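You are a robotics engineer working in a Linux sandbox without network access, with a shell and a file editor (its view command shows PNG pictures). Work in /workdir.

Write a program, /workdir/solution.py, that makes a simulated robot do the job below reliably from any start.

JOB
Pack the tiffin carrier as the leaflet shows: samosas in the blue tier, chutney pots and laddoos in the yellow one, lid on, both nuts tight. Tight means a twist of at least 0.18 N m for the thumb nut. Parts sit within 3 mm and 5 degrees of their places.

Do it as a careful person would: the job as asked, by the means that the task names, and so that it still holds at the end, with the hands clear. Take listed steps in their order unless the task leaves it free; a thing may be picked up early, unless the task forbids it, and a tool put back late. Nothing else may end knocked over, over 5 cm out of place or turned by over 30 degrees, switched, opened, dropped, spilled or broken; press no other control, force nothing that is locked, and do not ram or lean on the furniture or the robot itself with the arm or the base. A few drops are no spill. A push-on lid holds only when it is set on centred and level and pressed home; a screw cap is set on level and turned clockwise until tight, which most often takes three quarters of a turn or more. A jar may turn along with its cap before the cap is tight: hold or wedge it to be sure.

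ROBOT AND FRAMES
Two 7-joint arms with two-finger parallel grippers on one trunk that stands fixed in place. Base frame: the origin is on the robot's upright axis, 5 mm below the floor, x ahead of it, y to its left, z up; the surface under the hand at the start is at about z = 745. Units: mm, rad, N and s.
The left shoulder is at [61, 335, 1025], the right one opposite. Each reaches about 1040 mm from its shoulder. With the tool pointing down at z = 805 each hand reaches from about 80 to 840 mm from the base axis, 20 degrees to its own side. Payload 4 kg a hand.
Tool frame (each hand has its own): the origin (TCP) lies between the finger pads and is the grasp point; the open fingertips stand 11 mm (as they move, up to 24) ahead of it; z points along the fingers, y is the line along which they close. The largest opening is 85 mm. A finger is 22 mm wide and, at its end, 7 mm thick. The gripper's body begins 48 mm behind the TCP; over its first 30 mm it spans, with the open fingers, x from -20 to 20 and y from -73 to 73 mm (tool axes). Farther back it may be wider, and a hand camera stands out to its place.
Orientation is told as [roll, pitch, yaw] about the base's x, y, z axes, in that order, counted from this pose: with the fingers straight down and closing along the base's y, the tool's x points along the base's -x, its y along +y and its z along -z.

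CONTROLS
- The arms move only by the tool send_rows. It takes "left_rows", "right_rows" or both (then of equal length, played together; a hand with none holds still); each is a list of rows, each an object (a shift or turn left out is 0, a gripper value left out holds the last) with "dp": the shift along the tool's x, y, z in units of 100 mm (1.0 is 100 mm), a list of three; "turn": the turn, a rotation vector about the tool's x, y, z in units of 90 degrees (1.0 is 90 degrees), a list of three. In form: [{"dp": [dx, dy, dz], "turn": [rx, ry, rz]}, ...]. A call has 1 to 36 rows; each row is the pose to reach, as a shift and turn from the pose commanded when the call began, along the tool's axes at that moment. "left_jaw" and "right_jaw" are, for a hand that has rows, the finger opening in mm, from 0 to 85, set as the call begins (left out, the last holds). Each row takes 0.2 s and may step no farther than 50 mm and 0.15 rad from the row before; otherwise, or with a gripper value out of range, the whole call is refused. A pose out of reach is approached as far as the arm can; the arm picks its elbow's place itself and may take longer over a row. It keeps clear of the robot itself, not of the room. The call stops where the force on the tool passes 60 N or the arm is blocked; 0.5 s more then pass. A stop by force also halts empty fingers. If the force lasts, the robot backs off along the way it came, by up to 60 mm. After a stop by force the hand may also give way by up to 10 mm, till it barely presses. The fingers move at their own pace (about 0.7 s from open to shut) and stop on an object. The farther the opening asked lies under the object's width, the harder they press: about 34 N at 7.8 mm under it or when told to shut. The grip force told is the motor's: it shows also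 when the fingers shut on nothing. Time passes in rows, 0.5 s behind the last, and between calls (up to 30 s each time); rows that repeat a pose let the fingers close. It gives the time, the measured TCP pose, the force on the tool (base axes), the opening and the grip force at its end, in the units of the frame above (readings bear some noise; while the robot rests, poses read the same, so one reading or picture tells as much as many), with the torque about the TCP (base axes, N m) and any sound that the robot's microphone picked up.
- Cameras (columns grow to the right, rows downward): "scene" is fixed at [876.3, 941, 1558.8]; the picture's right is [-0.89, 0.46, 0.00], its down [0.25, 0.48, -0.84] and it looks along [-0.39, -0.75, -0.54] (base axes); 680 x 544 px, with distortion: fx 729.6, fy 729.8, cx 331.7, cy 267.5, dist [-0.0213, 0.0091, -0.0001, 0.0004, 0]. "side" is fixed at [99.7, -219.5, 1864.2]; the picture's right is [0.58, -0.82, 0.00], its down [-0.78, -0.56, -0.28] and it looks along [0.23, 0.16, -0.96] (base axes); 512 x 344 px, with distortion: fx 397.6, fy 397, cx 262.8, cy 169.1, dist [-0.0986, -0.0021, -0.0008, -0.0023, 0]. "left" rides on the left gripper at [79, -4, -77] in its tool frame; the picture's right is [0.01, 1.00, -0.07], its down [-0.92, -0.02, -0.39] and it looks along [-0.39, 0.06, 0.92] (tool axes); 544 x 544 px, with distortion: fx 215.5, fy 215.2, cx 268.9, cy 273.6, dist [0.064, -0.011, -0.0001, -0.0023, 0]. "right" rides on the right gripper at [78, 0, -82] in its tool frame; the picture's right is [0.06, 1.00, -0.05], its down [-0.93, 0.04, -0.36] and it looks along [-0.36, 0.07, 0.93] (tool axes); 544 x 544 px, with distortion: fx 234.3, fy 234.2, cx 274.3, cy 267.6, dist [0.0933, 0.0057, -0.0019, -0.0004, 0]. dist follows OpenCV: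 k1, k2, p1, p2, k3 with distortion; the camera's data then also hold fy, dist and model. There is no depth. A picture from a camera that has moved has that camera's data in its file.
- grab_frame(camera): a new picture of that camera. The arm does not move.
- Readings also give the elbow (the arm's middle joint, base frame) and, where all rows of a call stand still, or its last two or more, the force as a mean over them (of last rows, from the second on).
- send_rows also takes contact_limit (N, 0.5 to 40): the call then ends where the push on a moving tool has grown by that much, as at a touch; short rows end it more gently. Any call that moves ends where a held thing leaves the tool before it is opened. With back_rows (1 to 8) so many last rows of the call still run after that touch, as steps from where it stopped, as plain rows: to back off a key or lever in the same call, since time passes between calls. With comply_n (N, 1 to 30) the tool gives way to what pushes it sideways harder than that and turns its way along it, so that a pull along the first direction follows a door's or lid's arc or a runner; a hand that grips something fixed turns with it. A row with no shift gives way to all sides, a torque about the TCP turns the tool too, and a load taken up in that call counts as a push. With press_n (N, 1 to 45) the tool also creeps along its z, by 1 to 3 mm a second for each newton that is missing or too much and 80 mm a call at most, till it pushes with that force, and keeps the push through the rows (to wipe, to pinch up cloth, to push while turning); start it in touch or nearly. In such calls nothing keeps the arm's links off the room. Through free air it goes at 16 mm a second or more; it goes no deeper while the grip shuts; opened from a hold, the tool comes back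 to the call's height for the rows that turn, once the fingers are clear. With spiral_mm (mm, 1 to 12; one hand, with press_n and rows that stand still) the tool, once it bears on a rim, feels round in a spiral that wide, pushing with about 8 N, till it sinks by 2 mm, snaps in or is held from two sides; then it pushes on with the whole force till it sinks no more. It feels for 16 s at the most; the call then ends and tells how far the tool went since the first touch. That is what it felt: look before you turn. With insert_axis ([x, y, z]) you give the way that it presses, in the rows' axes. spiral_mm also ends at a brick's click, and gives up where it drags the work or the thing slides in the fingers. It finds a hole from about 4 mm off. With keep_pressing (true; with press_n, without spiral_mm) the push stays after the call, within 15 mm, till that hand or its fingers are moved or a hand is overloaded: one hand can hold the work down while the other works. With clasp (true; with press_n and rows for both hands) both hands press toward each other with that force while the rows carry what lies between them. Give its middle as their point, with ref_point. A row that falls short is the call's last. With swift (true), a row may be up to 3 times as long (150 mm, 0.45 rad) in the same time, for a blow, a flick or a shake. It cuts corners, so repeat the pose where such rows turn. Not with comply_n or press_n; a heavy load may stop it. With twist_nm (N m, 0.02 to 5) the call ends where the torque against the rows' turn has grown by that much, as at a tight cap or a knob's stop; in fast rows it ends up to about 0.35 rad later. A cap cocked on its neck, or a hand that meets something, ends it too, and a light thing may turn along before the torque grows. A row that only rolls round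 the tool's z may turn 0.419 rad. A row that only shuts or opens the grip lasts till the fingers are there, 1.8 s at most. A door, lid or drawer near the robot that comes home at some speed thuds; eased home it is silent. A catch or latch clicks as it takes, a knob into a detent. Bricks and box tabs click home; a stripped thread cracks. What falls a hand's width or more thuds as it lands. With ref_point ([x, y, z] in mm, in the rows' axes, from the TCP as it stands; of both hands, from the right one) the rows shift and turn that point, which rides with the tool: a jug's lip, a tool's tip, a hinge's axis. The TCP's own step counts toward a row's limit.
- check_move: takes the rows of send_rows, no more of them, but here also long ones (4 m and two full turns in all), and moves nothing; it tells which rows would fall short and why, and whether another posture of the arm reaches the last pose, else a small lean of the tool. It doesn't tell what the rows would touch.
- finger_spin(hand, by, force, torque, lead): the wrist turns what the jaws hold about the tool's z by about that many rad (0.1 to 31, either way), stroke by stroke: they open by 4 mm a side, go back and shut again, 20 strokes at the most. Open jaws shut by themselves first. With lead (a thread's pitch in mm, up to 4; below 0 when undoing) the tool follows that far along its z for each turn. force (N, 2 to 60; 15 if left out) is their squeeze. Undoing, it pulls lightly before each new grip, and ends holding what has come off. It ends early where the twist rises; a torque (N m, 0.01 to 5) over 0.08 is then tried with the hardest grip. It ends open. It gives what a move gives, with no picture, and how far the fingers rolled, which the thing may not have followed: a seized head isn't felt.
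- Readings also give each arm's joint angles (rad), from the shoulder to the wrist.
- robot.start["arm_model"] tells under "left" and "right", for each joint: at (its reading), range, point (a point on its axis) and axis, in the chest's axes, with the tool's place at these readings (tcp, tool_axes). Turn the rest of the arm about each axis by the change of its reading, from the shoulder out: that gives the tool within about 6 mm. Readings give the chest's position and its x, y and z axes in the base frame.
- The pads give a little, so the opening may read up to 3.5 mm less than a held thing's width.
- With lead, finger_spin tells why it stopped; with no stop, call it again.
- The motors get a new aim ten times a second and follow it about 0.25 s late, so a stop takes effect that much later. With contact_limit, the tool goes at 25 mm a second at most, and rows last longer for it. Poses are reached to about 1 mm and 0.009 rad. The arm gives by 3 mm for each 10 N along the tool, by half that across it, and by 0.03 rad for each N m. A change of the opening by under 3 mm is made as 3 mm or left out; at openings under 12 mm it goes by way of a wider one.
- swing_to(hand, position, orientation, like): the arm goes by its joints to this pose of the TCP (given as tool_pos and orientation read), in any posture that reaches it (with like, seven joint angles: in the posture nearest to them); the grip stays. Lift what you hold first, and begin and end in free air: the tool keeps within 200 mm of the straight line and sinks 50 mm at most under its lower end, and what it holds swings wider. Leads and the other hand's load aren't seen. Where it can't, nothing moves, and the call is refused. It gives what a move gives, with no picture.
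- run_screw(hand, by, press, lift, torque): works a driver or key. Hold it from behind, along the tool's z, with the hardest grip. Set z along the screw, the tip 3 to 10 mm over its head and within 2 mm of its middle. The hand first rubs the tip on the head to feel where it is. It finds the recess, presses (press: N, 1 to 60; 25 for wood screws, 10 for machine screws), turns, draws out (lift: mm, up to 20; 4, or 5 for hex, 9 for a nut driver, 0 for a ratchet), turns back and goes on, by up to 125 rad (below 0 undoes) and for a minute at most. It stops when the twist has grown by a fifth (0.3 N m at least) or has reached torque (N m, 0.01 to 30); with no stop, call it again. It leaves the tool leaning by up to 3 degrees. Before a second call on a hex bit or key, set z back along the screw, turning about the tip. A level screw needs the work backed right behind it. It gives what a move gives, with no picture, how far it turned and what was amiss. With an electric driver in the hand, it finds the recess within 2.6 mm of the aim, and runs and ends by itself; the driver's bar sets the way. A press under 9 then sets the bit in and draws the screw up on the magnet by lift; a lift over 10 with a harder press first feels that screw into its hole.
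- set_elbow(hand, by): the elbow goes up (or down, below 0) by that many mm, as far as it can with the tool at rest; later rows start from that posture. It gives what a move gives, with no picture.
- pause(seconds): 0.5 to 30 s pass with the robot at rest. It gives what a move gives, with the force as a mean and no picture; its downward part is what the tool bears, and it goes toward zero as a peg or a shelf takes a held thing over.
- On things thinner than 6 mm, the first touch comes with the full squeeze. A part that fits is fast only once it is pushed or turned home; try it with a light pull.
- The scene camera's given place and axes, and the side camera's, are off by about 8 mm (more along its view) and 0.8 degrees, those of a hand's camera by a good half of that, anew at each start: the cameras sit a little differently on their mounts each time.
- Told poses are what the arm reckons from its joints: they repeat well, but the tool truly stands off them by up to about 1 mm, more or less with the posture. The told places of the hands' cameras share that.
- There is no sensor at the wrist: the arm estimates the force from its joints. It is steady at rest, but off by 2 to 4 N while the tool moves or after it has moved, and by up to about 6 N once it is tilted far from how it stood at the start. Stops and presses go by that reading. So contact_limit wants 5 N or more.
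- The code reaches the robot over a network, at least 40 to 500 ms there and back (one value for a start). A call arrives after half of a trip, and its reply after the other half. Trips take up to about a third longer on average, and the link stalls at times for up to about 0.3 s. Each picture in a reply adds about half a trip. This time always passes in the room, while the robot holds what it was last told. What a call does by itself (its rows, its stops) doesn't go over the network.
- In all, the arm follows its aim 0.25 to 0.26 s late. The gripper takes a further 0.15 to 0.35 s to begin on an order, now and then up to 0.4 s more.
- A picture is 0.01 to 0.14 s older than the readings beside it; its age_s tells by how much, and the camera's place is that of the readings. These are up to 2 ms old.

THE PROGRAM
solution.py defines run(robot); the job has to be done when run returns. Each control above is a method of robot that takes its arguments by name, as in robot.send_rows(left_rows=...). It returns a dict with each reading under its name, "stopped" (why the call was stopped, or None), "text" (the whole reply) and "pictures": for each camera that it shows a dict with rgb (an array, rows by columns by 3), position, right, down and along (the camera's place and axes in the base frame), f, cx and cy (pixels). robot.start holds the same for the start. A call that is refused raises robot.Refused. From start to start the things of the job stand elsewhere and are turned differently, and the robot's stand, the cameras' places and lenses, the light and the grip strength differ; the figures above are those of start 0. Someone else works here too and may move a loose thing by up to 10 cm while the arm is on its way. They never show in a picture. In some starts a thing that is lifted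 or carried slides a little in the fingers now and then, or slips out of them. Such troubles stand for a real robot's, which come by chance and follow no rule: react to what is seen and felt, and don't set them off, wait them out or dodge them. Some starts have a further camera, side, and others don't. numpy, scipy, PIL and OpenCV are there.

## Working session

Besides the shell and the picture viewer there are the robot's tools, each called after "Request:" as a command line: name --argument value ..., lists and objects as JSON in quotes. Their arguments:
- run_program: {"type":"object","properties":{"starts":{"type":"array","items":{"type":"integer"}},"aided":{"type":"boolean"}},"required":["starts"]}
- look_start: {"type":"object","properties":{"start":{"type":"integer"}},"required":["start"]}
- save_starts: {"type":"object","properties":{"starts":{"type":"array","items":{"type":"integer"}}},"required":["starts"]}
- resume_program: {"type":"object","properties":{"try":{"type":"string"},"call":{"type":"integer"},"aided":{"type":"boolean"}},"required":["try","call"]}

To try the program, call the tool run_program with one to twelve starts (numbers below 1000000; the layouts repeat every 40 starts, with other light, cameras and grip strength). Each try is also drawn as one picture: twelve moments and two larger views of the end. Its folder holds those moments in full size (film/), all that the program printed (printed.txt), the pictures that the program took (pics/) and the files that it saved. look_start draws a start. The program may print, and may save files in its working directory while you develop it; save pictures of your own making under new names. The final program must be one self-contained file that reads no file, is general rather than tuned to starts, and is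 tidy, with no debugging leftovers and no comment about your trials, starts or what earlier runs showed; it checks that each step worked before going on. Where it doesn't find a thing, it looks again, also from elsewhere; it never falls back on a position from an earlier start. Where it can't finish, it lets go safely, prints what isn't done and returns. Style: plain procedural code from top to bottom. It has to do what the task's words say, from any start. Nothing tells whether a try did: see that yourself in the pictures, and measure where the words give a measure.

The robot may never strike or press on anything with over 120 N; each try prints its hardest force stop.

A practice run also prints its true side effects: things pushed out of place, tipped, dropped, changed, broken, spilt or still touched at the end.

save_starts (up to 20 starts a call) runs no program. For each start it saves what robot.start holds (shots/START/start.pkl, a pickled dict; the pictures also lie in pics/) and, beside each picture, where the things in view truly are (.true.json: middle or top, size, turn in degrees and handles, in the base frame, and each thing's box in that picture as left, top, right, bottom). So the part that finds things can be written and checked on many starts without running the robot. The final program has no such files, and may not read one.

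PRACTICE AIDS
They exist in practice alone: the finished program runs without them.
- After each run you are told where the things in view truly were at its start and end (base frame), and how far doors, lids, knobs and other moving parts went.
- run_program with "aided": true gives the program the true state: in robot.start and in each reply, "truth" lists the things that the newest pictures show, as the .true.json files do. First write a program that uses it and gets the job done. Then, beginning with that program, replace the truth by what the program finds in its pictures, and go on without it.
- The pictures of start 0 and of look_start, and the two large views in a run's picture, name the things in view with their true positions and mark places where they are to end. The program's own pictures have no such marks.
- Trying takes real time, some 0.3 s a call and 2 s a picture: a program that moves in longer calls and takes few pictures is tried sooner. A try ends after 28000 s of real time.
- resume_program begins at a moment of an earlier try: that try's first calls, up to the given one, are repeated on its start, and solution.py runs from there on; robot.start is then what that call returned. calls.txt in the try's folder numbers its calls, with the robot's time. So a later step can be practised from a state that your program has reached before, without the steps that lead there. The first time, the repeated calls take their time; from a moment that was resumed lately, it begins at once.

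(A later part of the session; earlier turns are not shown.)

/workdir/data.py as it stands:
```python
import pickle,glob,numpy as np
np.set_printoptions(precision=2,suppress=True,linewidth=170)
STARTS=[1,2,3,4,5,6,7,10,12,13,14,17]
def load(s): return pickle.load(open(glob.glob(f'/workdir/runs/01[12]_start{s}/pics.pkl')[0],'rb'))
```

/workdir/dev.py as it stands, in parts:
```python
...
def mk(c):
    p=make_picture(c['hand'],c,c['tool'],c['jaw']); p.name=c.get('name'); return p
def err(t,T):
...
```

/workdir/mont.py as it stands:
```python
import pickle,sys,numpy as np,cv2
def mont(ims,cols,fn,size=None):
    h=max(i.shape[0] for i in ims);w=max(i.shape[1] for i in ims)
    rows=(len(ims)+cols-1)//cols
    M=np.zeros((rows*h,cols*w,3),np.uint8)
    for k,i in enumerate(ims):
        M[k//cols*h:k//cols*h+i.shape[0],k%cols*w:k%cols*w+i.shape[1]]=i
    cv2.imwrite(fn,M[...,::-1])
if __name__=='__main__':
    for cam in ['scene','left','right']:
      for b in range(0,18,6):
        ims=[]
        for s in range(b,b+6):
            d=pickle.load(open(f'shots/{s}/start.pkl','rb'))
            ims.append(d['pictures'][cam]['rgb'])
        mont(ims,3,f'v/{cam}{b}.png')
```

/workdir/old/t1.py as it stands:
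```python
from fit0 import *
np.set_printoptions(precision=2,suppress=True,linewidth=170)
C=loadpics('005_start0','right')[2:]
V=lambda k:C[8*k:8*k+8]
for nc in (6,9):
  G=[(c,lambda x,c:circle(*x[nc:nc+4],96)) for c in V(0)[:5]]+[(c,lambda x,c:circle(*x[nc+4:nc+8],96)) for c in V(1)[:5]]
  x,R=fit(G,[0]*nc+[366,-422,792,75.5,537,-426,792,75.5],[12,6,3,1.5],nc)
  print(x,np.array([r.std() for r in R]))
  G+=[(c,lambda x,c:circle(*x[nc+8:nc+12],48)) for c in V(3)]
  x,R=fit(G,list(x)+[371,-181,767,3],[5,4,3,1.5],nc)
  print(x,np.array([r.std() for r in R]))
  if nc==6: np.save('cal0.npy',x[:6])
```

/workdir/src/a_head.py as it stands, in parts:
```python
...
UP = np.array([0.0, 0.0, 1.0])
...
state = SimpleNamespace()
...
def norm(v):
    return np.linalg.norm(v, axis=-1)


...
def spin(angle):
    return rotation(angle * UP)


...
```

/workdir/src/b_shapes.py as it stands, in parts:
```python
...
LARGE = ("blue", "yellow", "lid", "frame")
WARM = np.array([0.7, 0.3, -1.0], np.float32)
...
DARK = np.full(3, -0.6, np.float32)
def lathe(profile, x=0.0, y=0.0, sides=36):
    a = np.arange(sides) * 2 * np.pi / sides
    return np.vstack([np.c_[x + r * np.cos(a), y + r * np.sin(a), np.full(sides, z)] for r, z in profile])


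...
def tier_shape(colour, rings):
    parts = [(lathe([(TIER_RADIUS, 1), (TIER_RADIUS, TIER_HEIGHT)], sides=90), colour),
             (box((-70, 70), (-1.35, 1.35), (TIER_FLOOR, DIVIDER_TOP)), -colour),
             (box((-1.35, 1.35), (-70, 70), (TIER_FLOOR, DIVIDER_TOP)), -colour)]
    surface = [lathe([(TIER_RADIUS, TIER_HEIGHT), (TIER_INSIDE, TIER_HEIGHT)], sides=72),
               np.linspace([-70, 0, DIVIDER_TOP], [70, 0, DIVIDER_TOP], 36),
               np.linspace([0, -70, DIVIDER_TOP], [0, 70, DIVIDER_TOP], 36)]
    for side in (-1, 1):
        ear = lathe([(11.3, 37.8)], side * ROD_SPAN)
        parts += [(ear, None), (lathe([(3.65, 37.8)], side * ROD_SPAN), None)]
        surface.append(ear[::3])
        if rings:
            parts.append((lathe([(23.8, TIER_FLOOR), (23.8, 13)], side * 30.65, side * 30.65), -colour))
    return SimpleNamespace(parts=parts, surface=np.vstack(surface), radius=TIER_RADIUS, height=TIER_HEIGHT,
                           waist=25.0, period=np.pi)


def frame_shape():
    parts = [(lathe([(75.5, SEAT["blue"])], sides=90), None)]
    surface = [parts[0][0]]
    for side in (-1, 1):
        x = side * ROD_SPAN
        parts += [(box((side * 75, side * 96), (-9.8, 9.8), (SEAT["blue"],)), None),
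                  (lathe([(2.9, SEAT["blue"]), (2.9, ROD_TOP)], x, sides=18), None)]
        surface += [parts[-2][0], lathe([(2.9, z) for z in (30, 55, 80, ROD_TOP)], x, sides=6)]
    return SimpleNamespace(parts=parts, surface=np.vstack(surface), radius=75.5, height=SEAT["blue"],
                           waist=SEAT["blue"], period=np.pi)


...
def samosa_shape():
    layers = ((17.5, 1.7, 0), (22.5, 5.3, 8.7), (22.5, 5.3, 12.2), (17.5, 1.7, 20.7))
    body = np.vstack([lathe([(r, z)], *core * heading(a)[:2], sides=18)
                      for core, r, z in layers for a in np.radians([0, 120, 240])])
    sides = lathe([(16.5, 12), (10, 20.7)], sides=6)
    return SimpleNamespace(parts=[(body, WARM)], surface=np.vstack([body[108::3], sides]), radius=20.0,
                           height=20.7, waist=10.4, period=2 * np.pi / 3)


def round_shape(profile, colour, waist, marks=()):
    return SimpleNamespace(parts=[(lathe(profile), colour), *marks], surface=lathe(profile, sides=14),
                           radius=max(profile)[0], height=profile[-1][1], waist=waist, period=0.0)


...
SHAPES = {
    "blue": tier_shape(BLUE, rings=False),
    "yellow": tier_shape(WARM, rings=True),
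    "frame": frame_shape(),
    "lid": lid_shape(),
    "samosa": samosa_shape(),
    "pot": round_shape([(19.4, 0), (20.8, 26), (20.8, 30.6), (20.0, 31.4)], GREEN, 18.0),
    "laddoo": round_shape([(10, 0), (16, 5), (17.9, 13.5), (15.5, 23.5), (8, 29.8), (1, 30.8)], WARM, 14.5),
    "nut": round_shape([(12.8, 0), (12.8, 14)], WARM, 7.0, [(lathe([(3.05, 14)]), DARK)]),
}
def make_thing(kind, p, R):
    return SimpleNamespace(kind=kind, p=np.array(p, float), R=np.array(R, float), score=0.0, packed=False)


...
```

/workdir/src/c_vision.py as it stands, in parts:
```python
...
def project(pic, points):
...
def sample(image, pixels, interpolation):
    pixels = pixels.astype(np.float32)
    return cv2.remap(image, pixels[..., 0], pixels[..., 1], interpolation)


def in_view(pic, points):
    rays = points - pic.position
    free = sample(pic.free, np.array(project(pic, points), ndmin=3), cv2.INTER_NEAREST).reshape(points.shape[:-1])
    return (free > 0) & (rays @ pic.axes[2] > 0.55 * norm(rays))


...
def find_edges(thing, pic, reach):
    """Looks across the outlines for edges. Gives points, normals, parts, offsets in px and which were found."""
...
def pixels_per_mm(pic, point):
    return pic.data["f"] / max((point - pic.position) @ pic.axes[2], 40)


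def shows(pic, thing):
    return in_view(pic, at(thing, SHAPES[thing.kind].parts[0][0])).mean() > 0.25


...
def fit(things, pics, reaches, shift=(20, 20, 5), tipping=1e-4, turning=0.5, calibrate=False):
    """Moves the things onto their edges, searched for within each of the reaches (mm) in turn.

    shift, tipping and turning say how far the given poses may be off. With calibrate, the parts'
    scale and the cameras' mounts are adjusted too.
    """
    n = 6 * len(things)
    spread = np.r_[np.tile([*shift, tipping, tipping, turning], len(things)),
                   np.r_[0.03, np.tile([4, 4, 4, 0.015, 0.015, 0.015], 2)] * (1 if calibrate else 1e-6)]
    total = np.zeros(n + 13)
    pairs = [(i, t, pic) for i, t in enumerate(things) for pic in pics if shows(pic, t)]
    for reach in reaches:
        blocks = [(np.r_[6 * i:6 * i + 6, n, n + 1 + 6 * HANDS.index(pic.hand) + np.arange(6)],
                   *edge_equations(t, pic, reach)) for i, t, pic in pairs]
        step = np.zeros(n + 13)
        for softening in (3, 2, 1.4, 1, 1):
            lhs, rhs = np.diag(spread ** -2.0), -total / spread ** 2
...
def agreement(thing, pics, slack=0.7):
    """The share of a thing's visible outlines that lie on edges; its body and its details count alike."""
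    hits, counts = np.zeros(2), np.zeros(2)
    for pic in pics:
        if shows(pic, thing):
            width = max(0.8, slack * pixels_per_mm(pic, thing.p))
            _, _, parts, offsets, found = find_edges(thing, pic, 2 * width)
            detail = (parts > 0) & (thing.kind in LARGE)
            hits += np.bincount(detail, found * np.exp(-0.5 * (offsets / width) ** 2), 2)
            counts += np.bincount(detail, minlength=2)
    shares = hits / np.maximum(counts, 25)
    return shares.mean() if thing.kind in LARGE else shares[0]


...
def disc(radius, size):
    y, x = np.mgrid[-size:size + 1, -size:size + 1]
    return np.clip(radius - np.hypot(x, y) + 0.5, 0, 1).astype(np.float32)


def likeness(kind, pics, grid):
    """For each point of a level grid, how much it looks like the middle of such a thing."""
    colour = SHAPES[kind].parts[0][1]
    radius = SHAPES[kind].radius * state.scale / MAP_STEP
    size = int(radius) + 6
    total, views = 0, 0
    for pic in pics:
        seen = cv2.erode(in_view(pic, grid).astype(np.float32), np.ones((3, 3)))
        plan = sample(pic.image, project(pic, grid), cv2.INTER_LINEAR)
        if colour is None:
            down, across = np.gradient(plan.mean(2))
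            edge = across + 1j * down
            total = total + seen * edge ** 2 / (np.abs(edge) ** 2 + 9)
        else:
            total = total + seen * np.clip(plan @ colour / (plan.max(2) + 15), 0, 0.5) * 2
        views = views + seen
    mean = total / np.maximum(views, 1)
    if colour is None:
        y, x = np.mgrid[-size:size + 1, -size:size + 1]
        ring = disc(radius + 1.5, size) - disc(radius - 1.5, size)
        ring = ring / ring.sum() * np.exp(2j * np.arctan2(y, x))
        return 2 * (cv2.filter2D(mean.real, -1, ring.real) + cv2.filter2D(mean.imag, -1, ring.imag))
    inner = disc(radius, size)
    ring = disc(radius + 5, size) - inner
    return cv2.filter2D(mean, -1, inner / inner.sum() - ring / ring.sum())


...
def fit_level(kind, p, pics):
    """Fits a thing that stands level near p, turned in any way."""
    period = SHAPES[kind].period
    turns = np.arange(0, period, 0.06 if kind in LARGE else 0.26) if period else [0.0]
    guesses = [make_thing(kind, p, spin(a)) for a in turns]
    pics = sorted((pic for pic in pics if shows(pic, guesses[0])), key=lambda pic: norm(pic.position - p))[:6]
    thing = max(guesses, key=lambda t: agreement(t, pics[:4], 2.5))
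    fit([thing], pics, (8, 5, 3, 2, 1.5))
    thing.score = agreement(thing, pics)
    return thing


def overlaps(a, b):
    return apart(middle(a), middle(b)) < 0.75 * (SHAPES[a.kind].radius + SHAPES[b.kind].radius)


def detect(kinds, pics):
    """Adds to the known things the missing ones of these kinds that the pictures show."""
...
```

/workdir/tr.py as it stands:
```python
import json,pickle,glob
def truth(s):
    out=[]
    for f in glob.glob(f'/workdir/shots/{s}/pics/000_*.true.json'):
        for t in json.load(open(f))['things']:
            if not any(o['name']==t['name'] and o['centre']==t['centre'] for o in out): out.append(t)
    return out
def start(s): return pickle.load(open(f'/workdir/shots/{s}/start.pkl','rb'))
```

View /workdir/v/a.png

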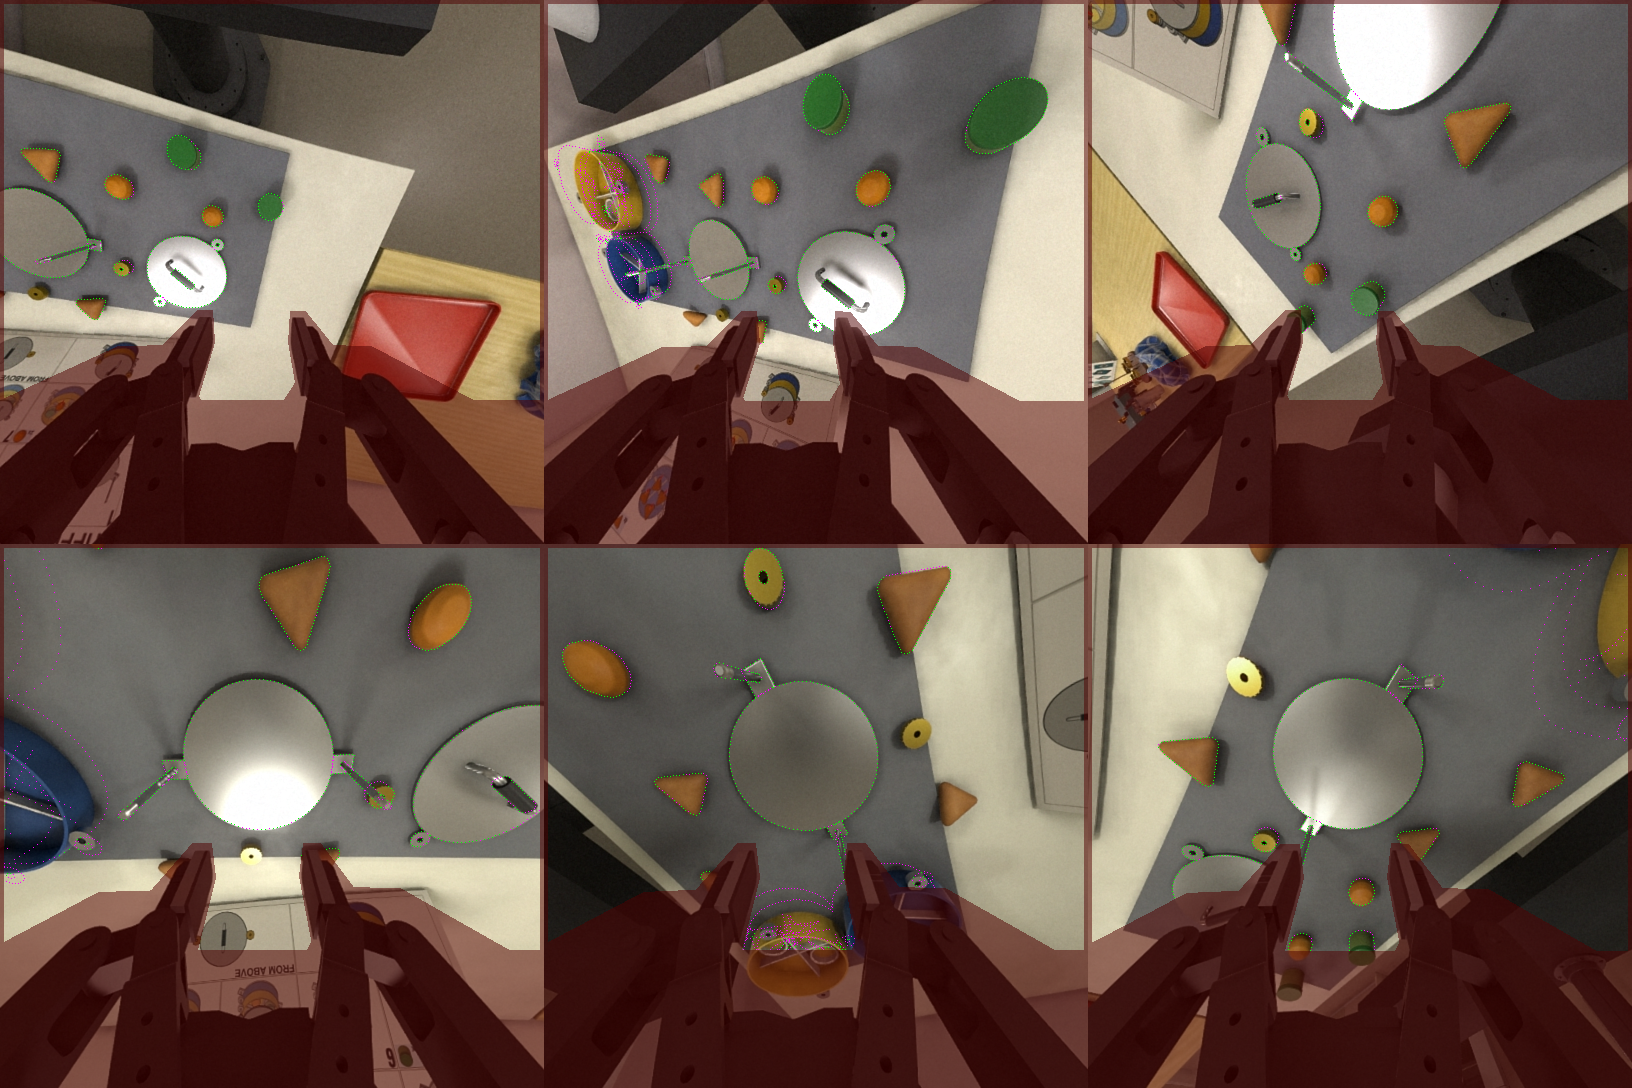

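```bash
cd /workdir; python3 - <<'EOF'
import re
def sub(f,a,b,n=1):
    s=open(f).read(); assert a in s,a; open(f,'w').write(s.replace(a,b) if n==0 else s.replace(a,b,n))
f='src/c_vision.py'
sub(f,'''    size = int(radius) + 6
''','''    size = int(1.3 * radius) + 6
''')
sub(f,'''        seen = cv2.erode(in_view(pic, grid).astype(np.float32), np.ones((3, 3)))
''','''        steepness = (pic.position[2] - grid[..., 2]) / norm(pic.position - grid)
        seen = cv2.erode(in_view(pic, grid).astype(np.float32), np.ones((3, 3))) * steepness ** 8
''')
sub(f,'np.maximum(views, 1)','np.maximum(views, 0.02)')
sub(f,'''    ring = disc(radius + 5, size) - inner
    return cv2.filter2D(mean, -1, inner / inner.sum() - ring / ring.sum())''','''    ring = disc(1.3 * radius + 5, size) - disc(1.3 * radius, size)
    return cv2.filter2D(mean, -1, inner / inner.sum() - (kind not in LARGE) * ring / ring.sum())''')
sub(f,'[4, 4, 4, 0.015','[4, 4, 8, 0.015')
sub(f,'''    thing.score = agreement(thing, pics)
    return thing
''','''    thing.score = agreement(thing, pics)
    if 0.2 < thing.score < 0.85 and kind in ("samosa", "pot", "nut"):
        tipped = make_thing(kind, thing.p, thing.R)
        fit([tipped], pics, (5, 3, 2, 1.5), tipping=0.3)
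        tipped.score = agreement(tipped, pics)
        if tipped.score > thing.score + 0.08:
            return tipped
    return thing
''')
sub(f,'''            detail = (parts > 0) & (thing.kind in LARGE)
''','''            detail = parts > 0
''')
sub(f,'''    shares = hits / np.maximum(counts, 25)
    return shares.mean() if thing.kind in LARGE else shares[0]''','''    return (hits / np.maximum(counts, (20, 6)))[:len(SHAPES[thing.kind].parts)].mean()''')
f='src/b_shapes.py'
sub(f,'''def round_shape(profile, colour, waist, marks=()):
    return SimpleNamespace(parts=[(lathe(profile), colour), *marks], surface=lathe(profile, sides=14),
                           radius=max(profile)[0], height=profile[-1][1], waist=waist, period=0.0)
''','''def round_shape(profile, colour, waist):
    return SimpleNamespace(parts=[(lathe(profile), colour)], surface=lathe(profile, sides=14),
                           radius=max(profile)[0], height=profile[-1][1], waist=waist, period=0.0)


def nut_shape():
    shape = round_shape([(12.8, 0), (12.8, 14)], BRASS, 12.0)
    shape.parts = [(lathe([(12.8, 14)]), BRASS), (lathe([(3.05, 14)]), DARK)]
    return shape
''')
sub(f,'''round_shape([(12.8, 0), (12.8, 14)], WARM, 7.0, [(lathe([(3.05, 14)]), DARK)])''','nut_shape()')
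sub(f,'DARK =','BRASS = np.array([0.7, 0.3, -0.75], np.float32)\nDARK =')
open('ed.py','w').write('''def sub(f,a,b,n=1):
    f='/workdir/src/'+f+'.py'
    s=open(f).read(); assert a in s,a; open(f,'w').write(s.replace(a,b) if n==0 else s.replace(a,b,n))
def func(f,name,text):
    import re
    f='/workdir/src/'+f+'.py'; s=open(f).read()
    m=re.search(r'^def '+name+r'\\(.*?(?=^\\n\\n\\S|\\Z)',s,re.S|re.M); assert m,name
    text=text.strip('\\n')
    open(f,'w').write(s[:m.start()]+text+'\\n'+s[m.end():] if text else s[:m.start()-2]+s[m.end():])
''')
EOF
export OMP_NUM_THREADS=1; (python3 t1.py 1 2 3 4 5 6 >v/o1 & python3 t1.py 7 10 12 13 14 17 > v/o2; wait; cat v/o1 v/o2) | sed 's/np.float64//g'
```

```text
start 1 first 7 n 14 scale 1.044 true 1.044 board 755.5 756.0 t 3.8 17.4 [-5.98  1.98 -5.41 -3.74  1.89 -7.39] [ 1.24 -3.21 -0.18  2.27  3.21  2.02]
  lid 0.79 0.1 0.4 -0.5 -0.0 | blu 0.70 1.1 0.1 -0.2 -0.2 | yel 0.66 -0.2 0.6 -0.2 0.3 | fra 0.53 0.2 0.0 0.4 0.1 | sam 0.94 0.7 0.0 -0.5 0.3 | sam 0.92 -0.4 0.8 -0.8 0.3 | sam 0.91 -0.5 0.1 -0.7 -0.2 | sam 0.90 0.4 0.4 -0.7 -0.3 | pot 0.87 -0.3 0.5 -0.7 0.0 | pot 0.86 0.4 0.2 -0.1 0.0 | nut 0.85 -0.1 -0.1 -0.3 0.0 | nut 0.79 -0.3 -0.0 0.0 0.0 | lad 0.72 0.7 0.5 -1.5 0.0 | lad 0.62 0.6 1.2 -1.7 0.0
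   rejected [('sam', (0.65), 322), ('fra', (0.59), 290), ('sam', (0.51), 319), ('pot', (0.44), 203), ('lid', (0.38), 291)]
start 2 first 8 n 14 scale 1.005 true 1.007 board 741.3 741.0 t 2.6 14.3 [-1.35  0.71 -5.1  -2.12  4.66  4.65] [ 1.44  0.54  1.81  3.29 -6.62  5.79]
  lid 0.80 0.2 -0.3 -1.8 -0.2 | yel 0.78 0.6 -0.8 -0.1 0.0 | fra 0.75 0.6 -0.4 1.0 -0.0 | blu 0.71 1.1 0.3 1.5 -0.1 | nut 0.89 0.2 0.8 0.4 0.0 | sam 0.88 1.0 0.6 -0.4 0.1 | pot 0.87 1.3 0.7 0.1 0.0 | sam 0.87 -0.1 -0.0 -0.3 -0.5 | pot 0.85 0.3 0.9 -0.1 0.0 | sam 0.84 0.3 -0.1 -0.4 0.2 | sam 0.82 0.5 -0.2 -0.7 0.0 | lad 0.81 1.5 0.5 -0.2 0.0 | nut 0.77 0.6 -0.5 0.5 0.0 | lad 0.77 0.8 -0.6 2.4 0.0
   rejected [('sam', (0.61), 340), ('fra', (0.6), 362), ('lid', (0.51), 362), ('nut', (0.42), 226), ('fra', (0.41), 342)]
start 3 first 7 n 14 scale 1.029 true 1.028 board 756.5 757.0 t 2.6 15.0 [ -1.05  -0.32 -14.74  -5.03  -3.6   -4.03] [ 1.42  0.41 -2.4  -1.16  7.28  3.34]
  lid 0.87 0.5 0.7 -0.9 0.2 | yel 0.74 -0.0 -1.2 0.2 -0.2 | fra 0.69 -0.2 -0.4 0.5 0.2 | blu 0.64 -0.2 -0.1 1.1 0.5 | sam 0.90 -0.4 -0.5 0.3 0.2 | pot 0.90 -0.2 0.5 -0.4 0.0 | sam 0.90 0.1 -0.4 0.5 0.1 | sam 0.89 -0.0 -0.2 0.2 -0.1 | lad 0.89 -0.5 0.7 -0.8 0.0 | pot 0.89 0.1 1.3 -0.4 0.0 | lad 0.84 0.6 0.2 -0.8 0.0 | sam 0.80 1.2 -0.3 1.4 6.3 | nut 0.74 0.7 -0.3 -0.2 0.0 | nut 0.70 0.8 -0.0 -0.5 0.0
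   rejected [('fra', (0.62), 253), ('lid', (0.5), 549), ('fra', (0.49), 306), ('lid', (0.46), 253), ('lid', (0.36), 516)]
start 4 first 8 n 14 scale 1.055 true 1.059 board 745.2 745.0 t 2.6 14.7 [-1.47  3.09  0.61 -9.7   1.14 -3.87] [-1.71 -4.25 -2.09 -1.98  1.38  1.64]
  lid 0.83 -0.5 0.5 -0.8 0.0 | blu 0.77 0.0 0.4 0.4 -0.4 | yel 0.71 -0.7 0.6 0.5 -0.2 | fra 0.68 -0.1 -0.1 0.2 -0.5 | nut 0.91 -0.1 -0.1 -0.6 0.0 | pot 0.91 0.1 0.6 -0.5 0.0 | pot 0.90 -0.3 0.4 -0.7 0.0 | sam 0.90 -0.5 0.1 0.2 -0.6 | sam 0.89 -0.5 0.1 0.2 0.1 | sam 0.88 0.0 0.5 0.2 0.2 | lad 0.87 -0.2 0.4 -0.9 0.0 | sam 0.86 -1.0 0.2 0.3 0.1 | nut 0.86 -0.1 -0.2 -0.7 0.0 | lad 0.67 -0.4 0.7 -0.7 0.0
   rejected [('fra', (0.61), 267), ('sam', (0.52), 362), ('lid', (0.48), 541), ('fra', (0.47), 330), ('lid', (0.47), 266)]
start 5 first 8 n 14 scale 1.041 true 1.044 board 748.0 748.0 t 2.8 14.2 [-1.29 -1.64 -9.58 -1.69  1.45 -5.82] [ 1.39  1.09 -6.32 -5.27  5.05 -2.01]
  lid 0.86 0.0 0.6 -0.1 0.4 | blu 0.71 0.9 -0.8 -0.4 0.4 | yel 0.67 0.9 0.0 0.1 0.4 | fra 0.59 0.4 0.3 0.7 2.2 | sam 0.92 -0.0 0.8 0.2 0.1 | sam 0.88 -0.2 0.8 -0.2 -0.4 | sam 0.88 -0.4 -0.6 -0.3 -0.4 | sam 0.87 1.1 -0.4 -0.3 0.4 | nut 0.87 1.0 0.5 -0.8 0.0 | nut 0.85 1.0 -0.6 -1.0 0.0 | pot 0.83 -0.4 0.8 0.4 0.0 | pot 0.81 -0.2 1.3 0.5 0.0 | lad 0.76 -0.0 1.5 0.9 0.0 | lad 0.73 -0.1 1.2 -0.0 0.0
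   rejected [('fra', (0.57), 174), ('lid', (0.48), 173), ('nut', (0.39), 59), ('fra', (0.39), 302), ('nut', (0.39), 585)]
start 6 first 8 n 14 scale 1.000 true 1.002 board 750.1 751.0 t 2.9 16.2 [-2.38  0.07  0.32  5.6   0.11  2.18] [-1.59  3.78 -1.56 -2.31  0.34 -5.  ]
  lid 0.84 0.2 0.7 -1.4 0.2 | fra 0.71 0.3 -0.4 -0.1 -0.4 | yel 0.68 0.4 -0.3 1.1 -0.3 | blu 0.63 0.9 -0.5 0.6 -0.3 | sam 0.91 -0.5 0.3 -2.1 -0.2 | sam 0.89 -0.3 -0.5 -0.8 0.3 | sam 0.89 -0.2 -0.1 -1.5 0.0 | sam 0.86 0.5 0.3 -1.8 -0.1 | nut 0.84 0.1 -0.5 -1.0 0.0 | lad 0.82 0.4 0.8 -2.6 0.0 | pot 0.79 -0.2 0.4 -0.8 0.0 | nut 0.79 0.3 -0.8 -0.2 0.0 | lad 0.64 -0.7 1.1 0.7 0.0 | pot 0.59 -0.6 2.2 -6.2 0.0
   rejected [('fra', (0.64), 256), ('lid', (0.58), 254), ('lid', (0.45), 519), ('sam', (0.45), 376), ('sam', (0.41), 254)]
start 7 first 8 n 14 scale 1.014 true 1.012 board 742.9 743.0 t 3.3 17.5 [ 3.58 -0.07  4.58 -1.81  0.61 -2.54] [-4.07  6.27  4.56  0.43 -6.09  5.39]
  lid 0.85 -0.2 0.1 -0.3 -0.5 | yel 0.75 0.5 -1.2 0.6 0.2 | fra 0.69 -0.6 -0.5 0.8 -0.5 | blu 0.65 0.5 -0.7 0.8 0.5 | nut 0.90 -1.5 -0.8 -0.0 0.0 | sam 0.89 -0.4 -0.5 0.3 -0.0 | sam 0.87 -0.6 0.0 -0.1 0.3 | lad 0.86 -0.5 -0.6 0.3 0.0 | nut 0.83 -0.3 -0.3 -0.4 0.0 | sam 0.83 -0.1 -1.0 0.4 0.4 | sam 0.83 0.1 -1.5 0.2 -0.4 | pot 0.83 -0.9 -0.1 -0.1 0.0 | pot 0.80 -0.7 -0.3 -0.2 0.0 | lad 0.79 -1.3 -0.7 0.5 0.0
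   rejected [('fra', (0.6), 242), ('sam', (0.53), 338), ('lid', (0.48), 243), ('lid', (0.43), 569), ('lad', (0.4), 558)]
start 10 first 7 n 14 scale 1.044 true 1.044 board 752.5 752.0 t 2.7 15.1 [-1.55 -5.97  9.31 -1.84  2.46 -0.51] [ 1.7  -0.65 -2.23  1.09  2.41 -2.72]
  lid 0.86 0.9 -1.5 -0.9 0.3 | yel 0.82 0.2 -1.5 0.4 0.2 | fra 0.72 -0.6 -1.2 0.0 -0.4 | blu 0.63 -0.9 0.2 1.4 0.4 | pot 0.93 1.1 -0.8 -0.6 0.0 | nut 0.93 1.0 -0.6 -0.5 0.0 | pot 0.92 0.8 -0.7 -0.6 0.0 | sam 0.92 0.6 -0.2 0.3 -0.3 | sam 0.88 -0.1 -0.4 0.3 0.5 | sam 0.87 0.2 -0.2 0.3 -0.2 | lad 0.87 0.9 -0.9 -1.1 0.0 | lad 0.85 0.3 -1.2 -0.4 0.0 | sam 0.84 -0.3 -0.6 0.4 0.6 | nut 0.77 -0.8 -0.8 -0.1 0.0
   rejected [('fra', (0.56), 260), ('lad', (0.52), 618), ('lid', (0.47), 263), ('fra', (0.42), 347), ('lid', (0.42), 576)]
start 12 first 8 n 14 scale 1.026 true 1.028 board 754.7 755.0 t 2.6 15.1 [ 0.54  2.74  1.51 -3.4   2.56 -1.02] [-1.36  0.96 -4.   -3.02 -4.67 -4.86]
  blu 0.84 -0.4 0.2 0.6 -0.1 | lid 0.80 -0.7 -0.3 -0.9 0.6 | fra 0.76 -0.2 0.6 0.7 0.1 | yel 0.68 -0.9 -0.4 1.2 0.5 | sam 0.92 -0.4 -0.8 -1.0 -0.5 | sam 0.92 -0.8 -0.2 -1.0 0.4 | sam 0.91 -0.9 -0.1 -1.0 -0.2 | sam 0.90 -0.6 -0.2 -0.1 -0.0 | pot 0.88 -1.0 0.5 -0.1 0.0 | lad 0.87 -0.9 -0.1 -0.3 0.0 | pot 0.86 -0.6 0.4 0.0 0.0 | nut 0.86 -0.7 -0.0 -0.2 0.0 | nut 0.84 -0.3 0.5 -1.4 0.0 | lad 0.67 -1.3 0.1 0.1 0.0
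   rejected [('lid', (0.58), 326), ('fra', (0.55), 325), ('fra', (0.38), 315), ('lid', (0.37), 610), ('sam', (0.34), 602)]
start 13 first 8 n 14 scale 1.008 true 1.007 board 749.6 751.0 t 2.7 14.6 [-1.14 -1.71 -4.49 -4.52 -0.12 -0.25] [ 0.96  2.48  4.43 -1.25  4.28 -4.49]
  lid 0.80 1.3 -0.3 -1.8 -0.4 | yel 0.72 2.2 -1.2 -2.2 -0.1 | blu 0.64 0.1 0.8 0.0 0.0 | fra 0.52 1.3 -0.2 -0.6 0.1 | nut 0.86 -0.1 0.0 -0.5 0.0 | pot 0.81 0.4 0.2 -0.1 0.0 | pot 0.80 -0.8 -0.5 -0.2 0.0 | nut 0.79 1.4 -0.2 -2.0 0.0 | lad 0.74 0.5 0.9 -0.7 0.0 | sam 0.71 0.9 -0.5 -1.1 -0.1 | lad 0.71 -1.0 0.1 -1.3 0.0 | sam 0.69 0.3 -0.2 -0.7 -0.0 | sam 0.67 0.7 0.6 -0.5 0.1 | sam 0.66 1.2 -0.3 -1.5 -0.1
   rejected [('fra', (0.54), 298), ('sam', (0.47), 372), ('sam', (0.44), 352), ('lid', (0.41), 213), ('lid', (0.41), 300)]
start 14 first 8 n 14 scale 1.029 true 1.033 board 742.8 743.0 t 2.7 16.5 [-1.36  1.5  -8.41  4.39  6.86  7.68] [ 1.11 -2.69 -2.03 -3.02  3.38  6.42]
  lid 0.82 0.0 0.6 -0.8 0.2 | fra 0.71 -0.6 -0.0 0.6 0.1 | yel 0.71 0.5 -0.4 -0.1 -0.6 | blu 0.67 0.1 -0.8 1.4 0.2 | sam 0.92 0.8 -0.1 0.1 -0.5 | sam 0.89 -0.2 -0.2 0.5 0.5 | pot 0.89 0.5 -0.3 0.2 0.0 | sam 0.88 0.1 0.1 0.8 0.3 | nut 0.88 -0.2 0.4 -0.1 0.0 | sam 0.87 0.3 0.1 0.6 -0.0 | nut 0.85 -0.1 -0.1 -0.1 0.0 | lad 0.83 -0.4 0.2 -0.3 0.0 | lad 0.82 0.1 0.4 -0.1 0.0 | pot 0.79 0.2 -0.0 -0.3 0.0
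   rejected [('fra', (0.57), 360), ('lid', (0.46), 360), ('sam', (0.44), 186), ('fra', (0.38), 394), ('nut', (0.37), 204)]
start 17 first 8 n 14 scale 1.040 true 1.044 board 757.2 757.0 t 2.8 16.5 [-2.53 -2.69 -2.88  0.77  5.34 -3.56] [5.64 4.34 5.17 0.47 5.96 5.75]
  lid 0.81 -0.6 0.3 0.4 0.5 | yel 0.78 1.1 0.3 -0.2 0.4 | fra 0.68 0.4 0.7 0.8 0.5 | blu 0.59 0.8 -0.0 -0.3 -0.3 | nut 0.91 0.3 1.3 -0.5 0.0 | sam 0.89 0.9 0.4 0.1 0.6 | lad 0.88 0.4 -0.9 -0.0 0.0 | sam 0.88 0.7 -0.4 -0.1 -0.3 | sam 0.84 0.2 -0.2 0.1 -0.1 | pot 0.83 -0.2 -0.4 -0.0 0.0 | sam 0.83 -0.0 -0.1 0.2 0.0 | pot 0.82 -0.5 -0.7 -0.9 0.0 | nut 0.78 -0.1 1.2 -0.2 0.0 | lad 0.73 -0.2 0.6 0.4 0.0
   rejected [('sam', (0.6), 276), ('fra', (0.59), 282), ('sam', (0.55), 278), ('lid', (0.48), 281), ('lad', (0.47), 460)]
```

```bash
cd /workdir; cat > t2.py <<'EOF'
from dev import *
from tr import truth
from collections import defaultdict
O=defaultdict(list); SUP=defaultdict(list); E=defaultdict(list)
for s in STARTS:
    state.__dict__.update(pickle.load(open(f'v/state{s}.pkl','rb'))); P=[mk(c) for c in load(s)]; T=truth(s)
    for t in state.things:
        if err(t,T)[5]>0 or (s==17 and t.kind=='frame'): continue
        pics=[p for p in P if shows(p,t) and norm(p.position-t.p)<330]
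        if len(pics)<3: continue
        fit([t],pics,(2,1.5,1.5)); E[t.kind].append(err(t,T)[:4])
        for p in pics:
            pts,n,k,o,f=find_edges(t,p,2*pixels_per_mm(p,t.p))
            g=((project(p,pts+.1*np.eye(3)[:,None])-project(p,pts))*n).sum(2).T/.1
            d=o/norm(g); g/=norm(g)[:,None]
            for kk in set(k): O[t.kind,kk]+=list(d[f&(k==kk)])
            dz=err(t,T)[2]
            SUP[t.kind]+=list(np.c_[np.degrees(np.arcsin(g[:,2])),d+dz*g[:,2],(((pts-t.p)*g).sum(1)+d+dz*g[:,2])/state.scale][f&(k==0)])
for k in E:
    e=np.array(E[k]); print(k,len(e),'mean',e.mean(0),'sd',e.std(0),'offsets',' '.join('%.2f/%.2f'%(np.median(O[k,i]),np.std(O[k,i])) for i in range(len(SHAPES[k].parts))))
for k in ('laddoo','pot','samosa','yellow'):
    a=np.array(SUP[k]); print(k,' '.join('%d:%.2f'%(b,np.median(a[m,1]))+('(%.2f)'%np.median(a[m,2]) if k=='laddoo' else '') for b in range(-60,61,6 if k=='laddoo' else 12) if (m:=abs(a[:,0]-b)<2).sum()>5))
pickle.dump(dict(SUP),open('v/sup.pkl','wb'))
EOF
python3 t2.py
```

```text
lid 11 mean [ 0.23  0.14 -0.3   0.05] sd [0.81 0.68 0.52 0.35] offsets -0.11/0.47 -0.02/0.39 0.14/0.50 -0.21/0.40 0.11/0.45 -0.22/0.39
blue 12 mean [0.22 0.03 0.66 0.02] sd [0.6  0.45 0.51 0.27] offsets -0.00/0.41 0.89/0.82 0.82/0.81 0.08/0.36 -0.17/0.34 0.08/0.39 -0.16/0.39
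yellow 10 mean [ 0.33 -0.38  0.77  0.06] sd [0.77 0.77 0.38 0.27] offsets -0.02/0.47 0.39/0.61 0.30/0.65 0.04/0.44 -0.20/0.39 0.23/0.81 0.08/0.42 -0.15/0.43 0.21/0.76
frame 11 mean [ 0.18 -0.17  0.62  0.1 ] sd [0.91 0.44 0.32 0.79] offsets 0.19/0.44 -0.25/0.87 -0.35/0.73 -0.25/0.77 -0.27/0.60
samosa 45 mean [ 0.25 -0.08 -0.02 -0.  ] sd [0.74 0.44 0.63 0.31] offsets -0.25/0.38
pot 20 mean [ 0.01  0.35 -0.07  0.  ] sd [0.54 0.44 0.56 0.  ] offsets -0.13/0.44
nut 22 mean [ 0.35 -0.1  -0.14  0.  ] sd [0.75 0.57 0.63 0.  ] offsets 0.14/0.41 -0.21/0.33
laddoo 20 mean [-0.02  0.15 -0.39  0.  ] sd [0.65 0.47 0.82 0.  ] offsets -0.33/0.46
laddoo -48:-0.50(6.68) -42:-0.48(8.12) -36:-0.67(9.31) -30:-0.77(10.57) -24:-0.76(11.78) -18:-0.64(12.98) -12:-0.22(14.32) -6:-0.24(16.08) 0:-0.34(17.48) 6:-0.40(18.76) 12:-0.23(20.24) 18:-0.32(21.65) 24:-0.44(23.19) 30:-0.54(24.63) 36:-0.58(25.70) 42:-0.34(26.91) 48:0.02(27.93) 54:0.30(29.05)
pot -48:-1.45 -36:-0.83 -24:-0.29 -12:0.01 0:-0.08 12:-0.03 24:-0.15 36:-0.28 48:-0.30
samosa -48:-1.64 -36:0.19 -24:-0.21 -12:-0.35 0:-0.18 12:-0.38 24:-0.27 36:0.09 48:-0.67
yellow -36:-0.52 -24:-0.06 -12:-0.18 0:0.04 12:0.34 24:0.37 36:0.23 48:0.04 60:0.50
```

```bash
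cd /workdir; python3 - <<'EOF'
from ed import *
f='b_shapes'
sub(f,'[(10, 0), (16, 5), (17.9, 13.5), (15.5, 23.5), (8, 29.8), (1, 30.8)]','[(10, 0), (14.9, 4.4), (17.6, 13.6), (16, 22), (9, 29.3), (1, 30.8)]')
sub(f,'[(19.4, 0), (20.8, 26), (20.8, 30.6), (20.0, 31.4)]','[(18.4, 0), (19.4, 2), (20.7, 26), (20.7, 30.2), (19.6, 31.4)]')
sub(f,'(22.5, 5.3, 8.7), (22.5, 5.3, 12.2)','(22.5, 5.1, 8.7), (22.5, 5.1, 12.0)')
sub(f,'(-1.35, 1.35)','(-1.8, 1.8)',0)
sub(f,'(3.65, ','(3.5, ',0); sub(f,'(3.05, 14)','(2.9, 14)'); sub(f,'(-9.8, 9.8)','(-9.6, 9.6)'); sub(f,'(2.9, SEAT["blue"]), (2.9, ROD_TOP)','(2.7, SEAT["blue"]), (2.7, ROD_TOP)')
EOF
cat > t2.py <<'EOF'
from dev import *
from tr import truth
ims=[]
for s in STARTS:
    state.__dict__.update(pickle.load(open(f'v/state{s}.pkl','rb'))); P=[mk(c) for c in load(s) if c['name']=='frame']; T=truth(s)
    if not P: continue
    t=the('frame'); 
    A=np.radians(np.arange(-6,6.1,.5)); sc=[agreement(make_thing('frame',t.p,spin(a)@t.R),P) for a in A]
    t.R=spin(A[np.argmax(sc)])@t.R; fit([t],P,(1.5,1,1)); e=err(t,T)[:4]; o=[]
    for p in P:
        u=make_thing('frame',t.p,t.R); fit([u],[p],(1.5,1,1,1),shift=(20,20,.01)); o.append(err(u,T)[[0,1,3]]-e[[0,1,3]])
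    print(s,e,*o,' '.join('%d'%(v*100) for v in sc[::2]))
    if s in (1,5,13,14):
      for p in P[:2]:
        for sd in (-1,1):
            a=at(t,[sd*86,0,0]); d=a-p.position; side=np.cross(UP,d); side/=norm(side)
            g=a+np.arange(125,-25,-.5)[:,None,None]*UP+np.arange(-12,12,.25)[None,:,None]*side
            im=sample(p.data['rgb'],project(p,g),cv2.INTER_CUBIC); im[::12,[37,59]]=(255,0,0); ims.append(im)
mont(ims,16,'v/a.png')
EOF
python3 t2.py
```

```text
1 [0.24 0.03 0.48 0.12] [-0.03 -0.05  0.03] [ 0.24 -0.05 -0.01] [-0.1 -0.   0. ] 54 60 59 60 58 61 78 61 58 59 58 57 54
2 [ 0.65 -0.74  0.79  0.03] [-0.32  0.09 -0.03] [ 0.45  0.27 -0.24] [-0.1  -0.29  0.07] 52 57 58 57 55 60 71 60 56 56 59 55 52
3 [-0.14 -0.43  1.17  0.13] [-0.17 -0.05  0.03] [ 0.01  0.04 -0.04] [ 0.17 -0.03  0.09] 56 60 60 60 58 62 77 61 58 58 61 58 55
4 [ 0.16  0.03  0.68 -0.16] [-0.24 -0.36 -0.18] [ 0.03  0.33 -0.16] [ 0.01 -0.11 -0.12] 55 57 58 62 57 61 70 64 57 59 60 54 55
5 [ 0.55 -0.04  1.13  0.16] [-0.5  -0.22 -0.13] [ 0.14  0.2  -0.1 ] [ 0.06 -0.06  0.13] 58 57 54 63 71 57 57 59 57 56 53 52 52
6 [ 0.27  0.04  1.44 -0.53] [-0.15  0.23  0.02] [ 0.08  0.01 -0.03] [ 0.07 -0.26  0.02] 49 58 57 52 51 55 73 61 53 51 57 59 52
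7 [ 0.04 -0.9   1.05 -0.29] [-0.03  0.24 -0.  ] [ 0.27 -0.12 -0.09] [-0.15 -0.16 -0.14] 48 51 54 52 52 55 67 57 52 54 57 52 50
12 [-0.13  0.63  1.05  0.04] [0.11 0.   0.01] [0.03 0.04 0.  ] [-0.19 -0.02 -0.1 ] 59 61 61 60 60 65 79 64 60 61 64 64 59
13 [ 2.79 -0.11  0.7  -0.11] [-0.43 -0.04 -0.13] [ 0.52 -0.43 -0.09] [ 0.43  0.27 -0.08] 31 33 34 33 37 41 40 42 35 35 34 33 30
14 [-0.48 -0.15  1.12  0.14] [-0.1   0.04 -0.06] [-0.01 -0.17  0.16] [ 0.15  0.13 -0.19] 57 58 59 62 58 63 76 61 61 61 60 59 55
17 [0.46 0.72 0.56 0.41] [-0.32  0.14 -0.01] [0.38 0.15 0.12] [ 0.06 -0.45  0.01] 57 61 65 63 60 66 79 64 61 65 65 62 58
```

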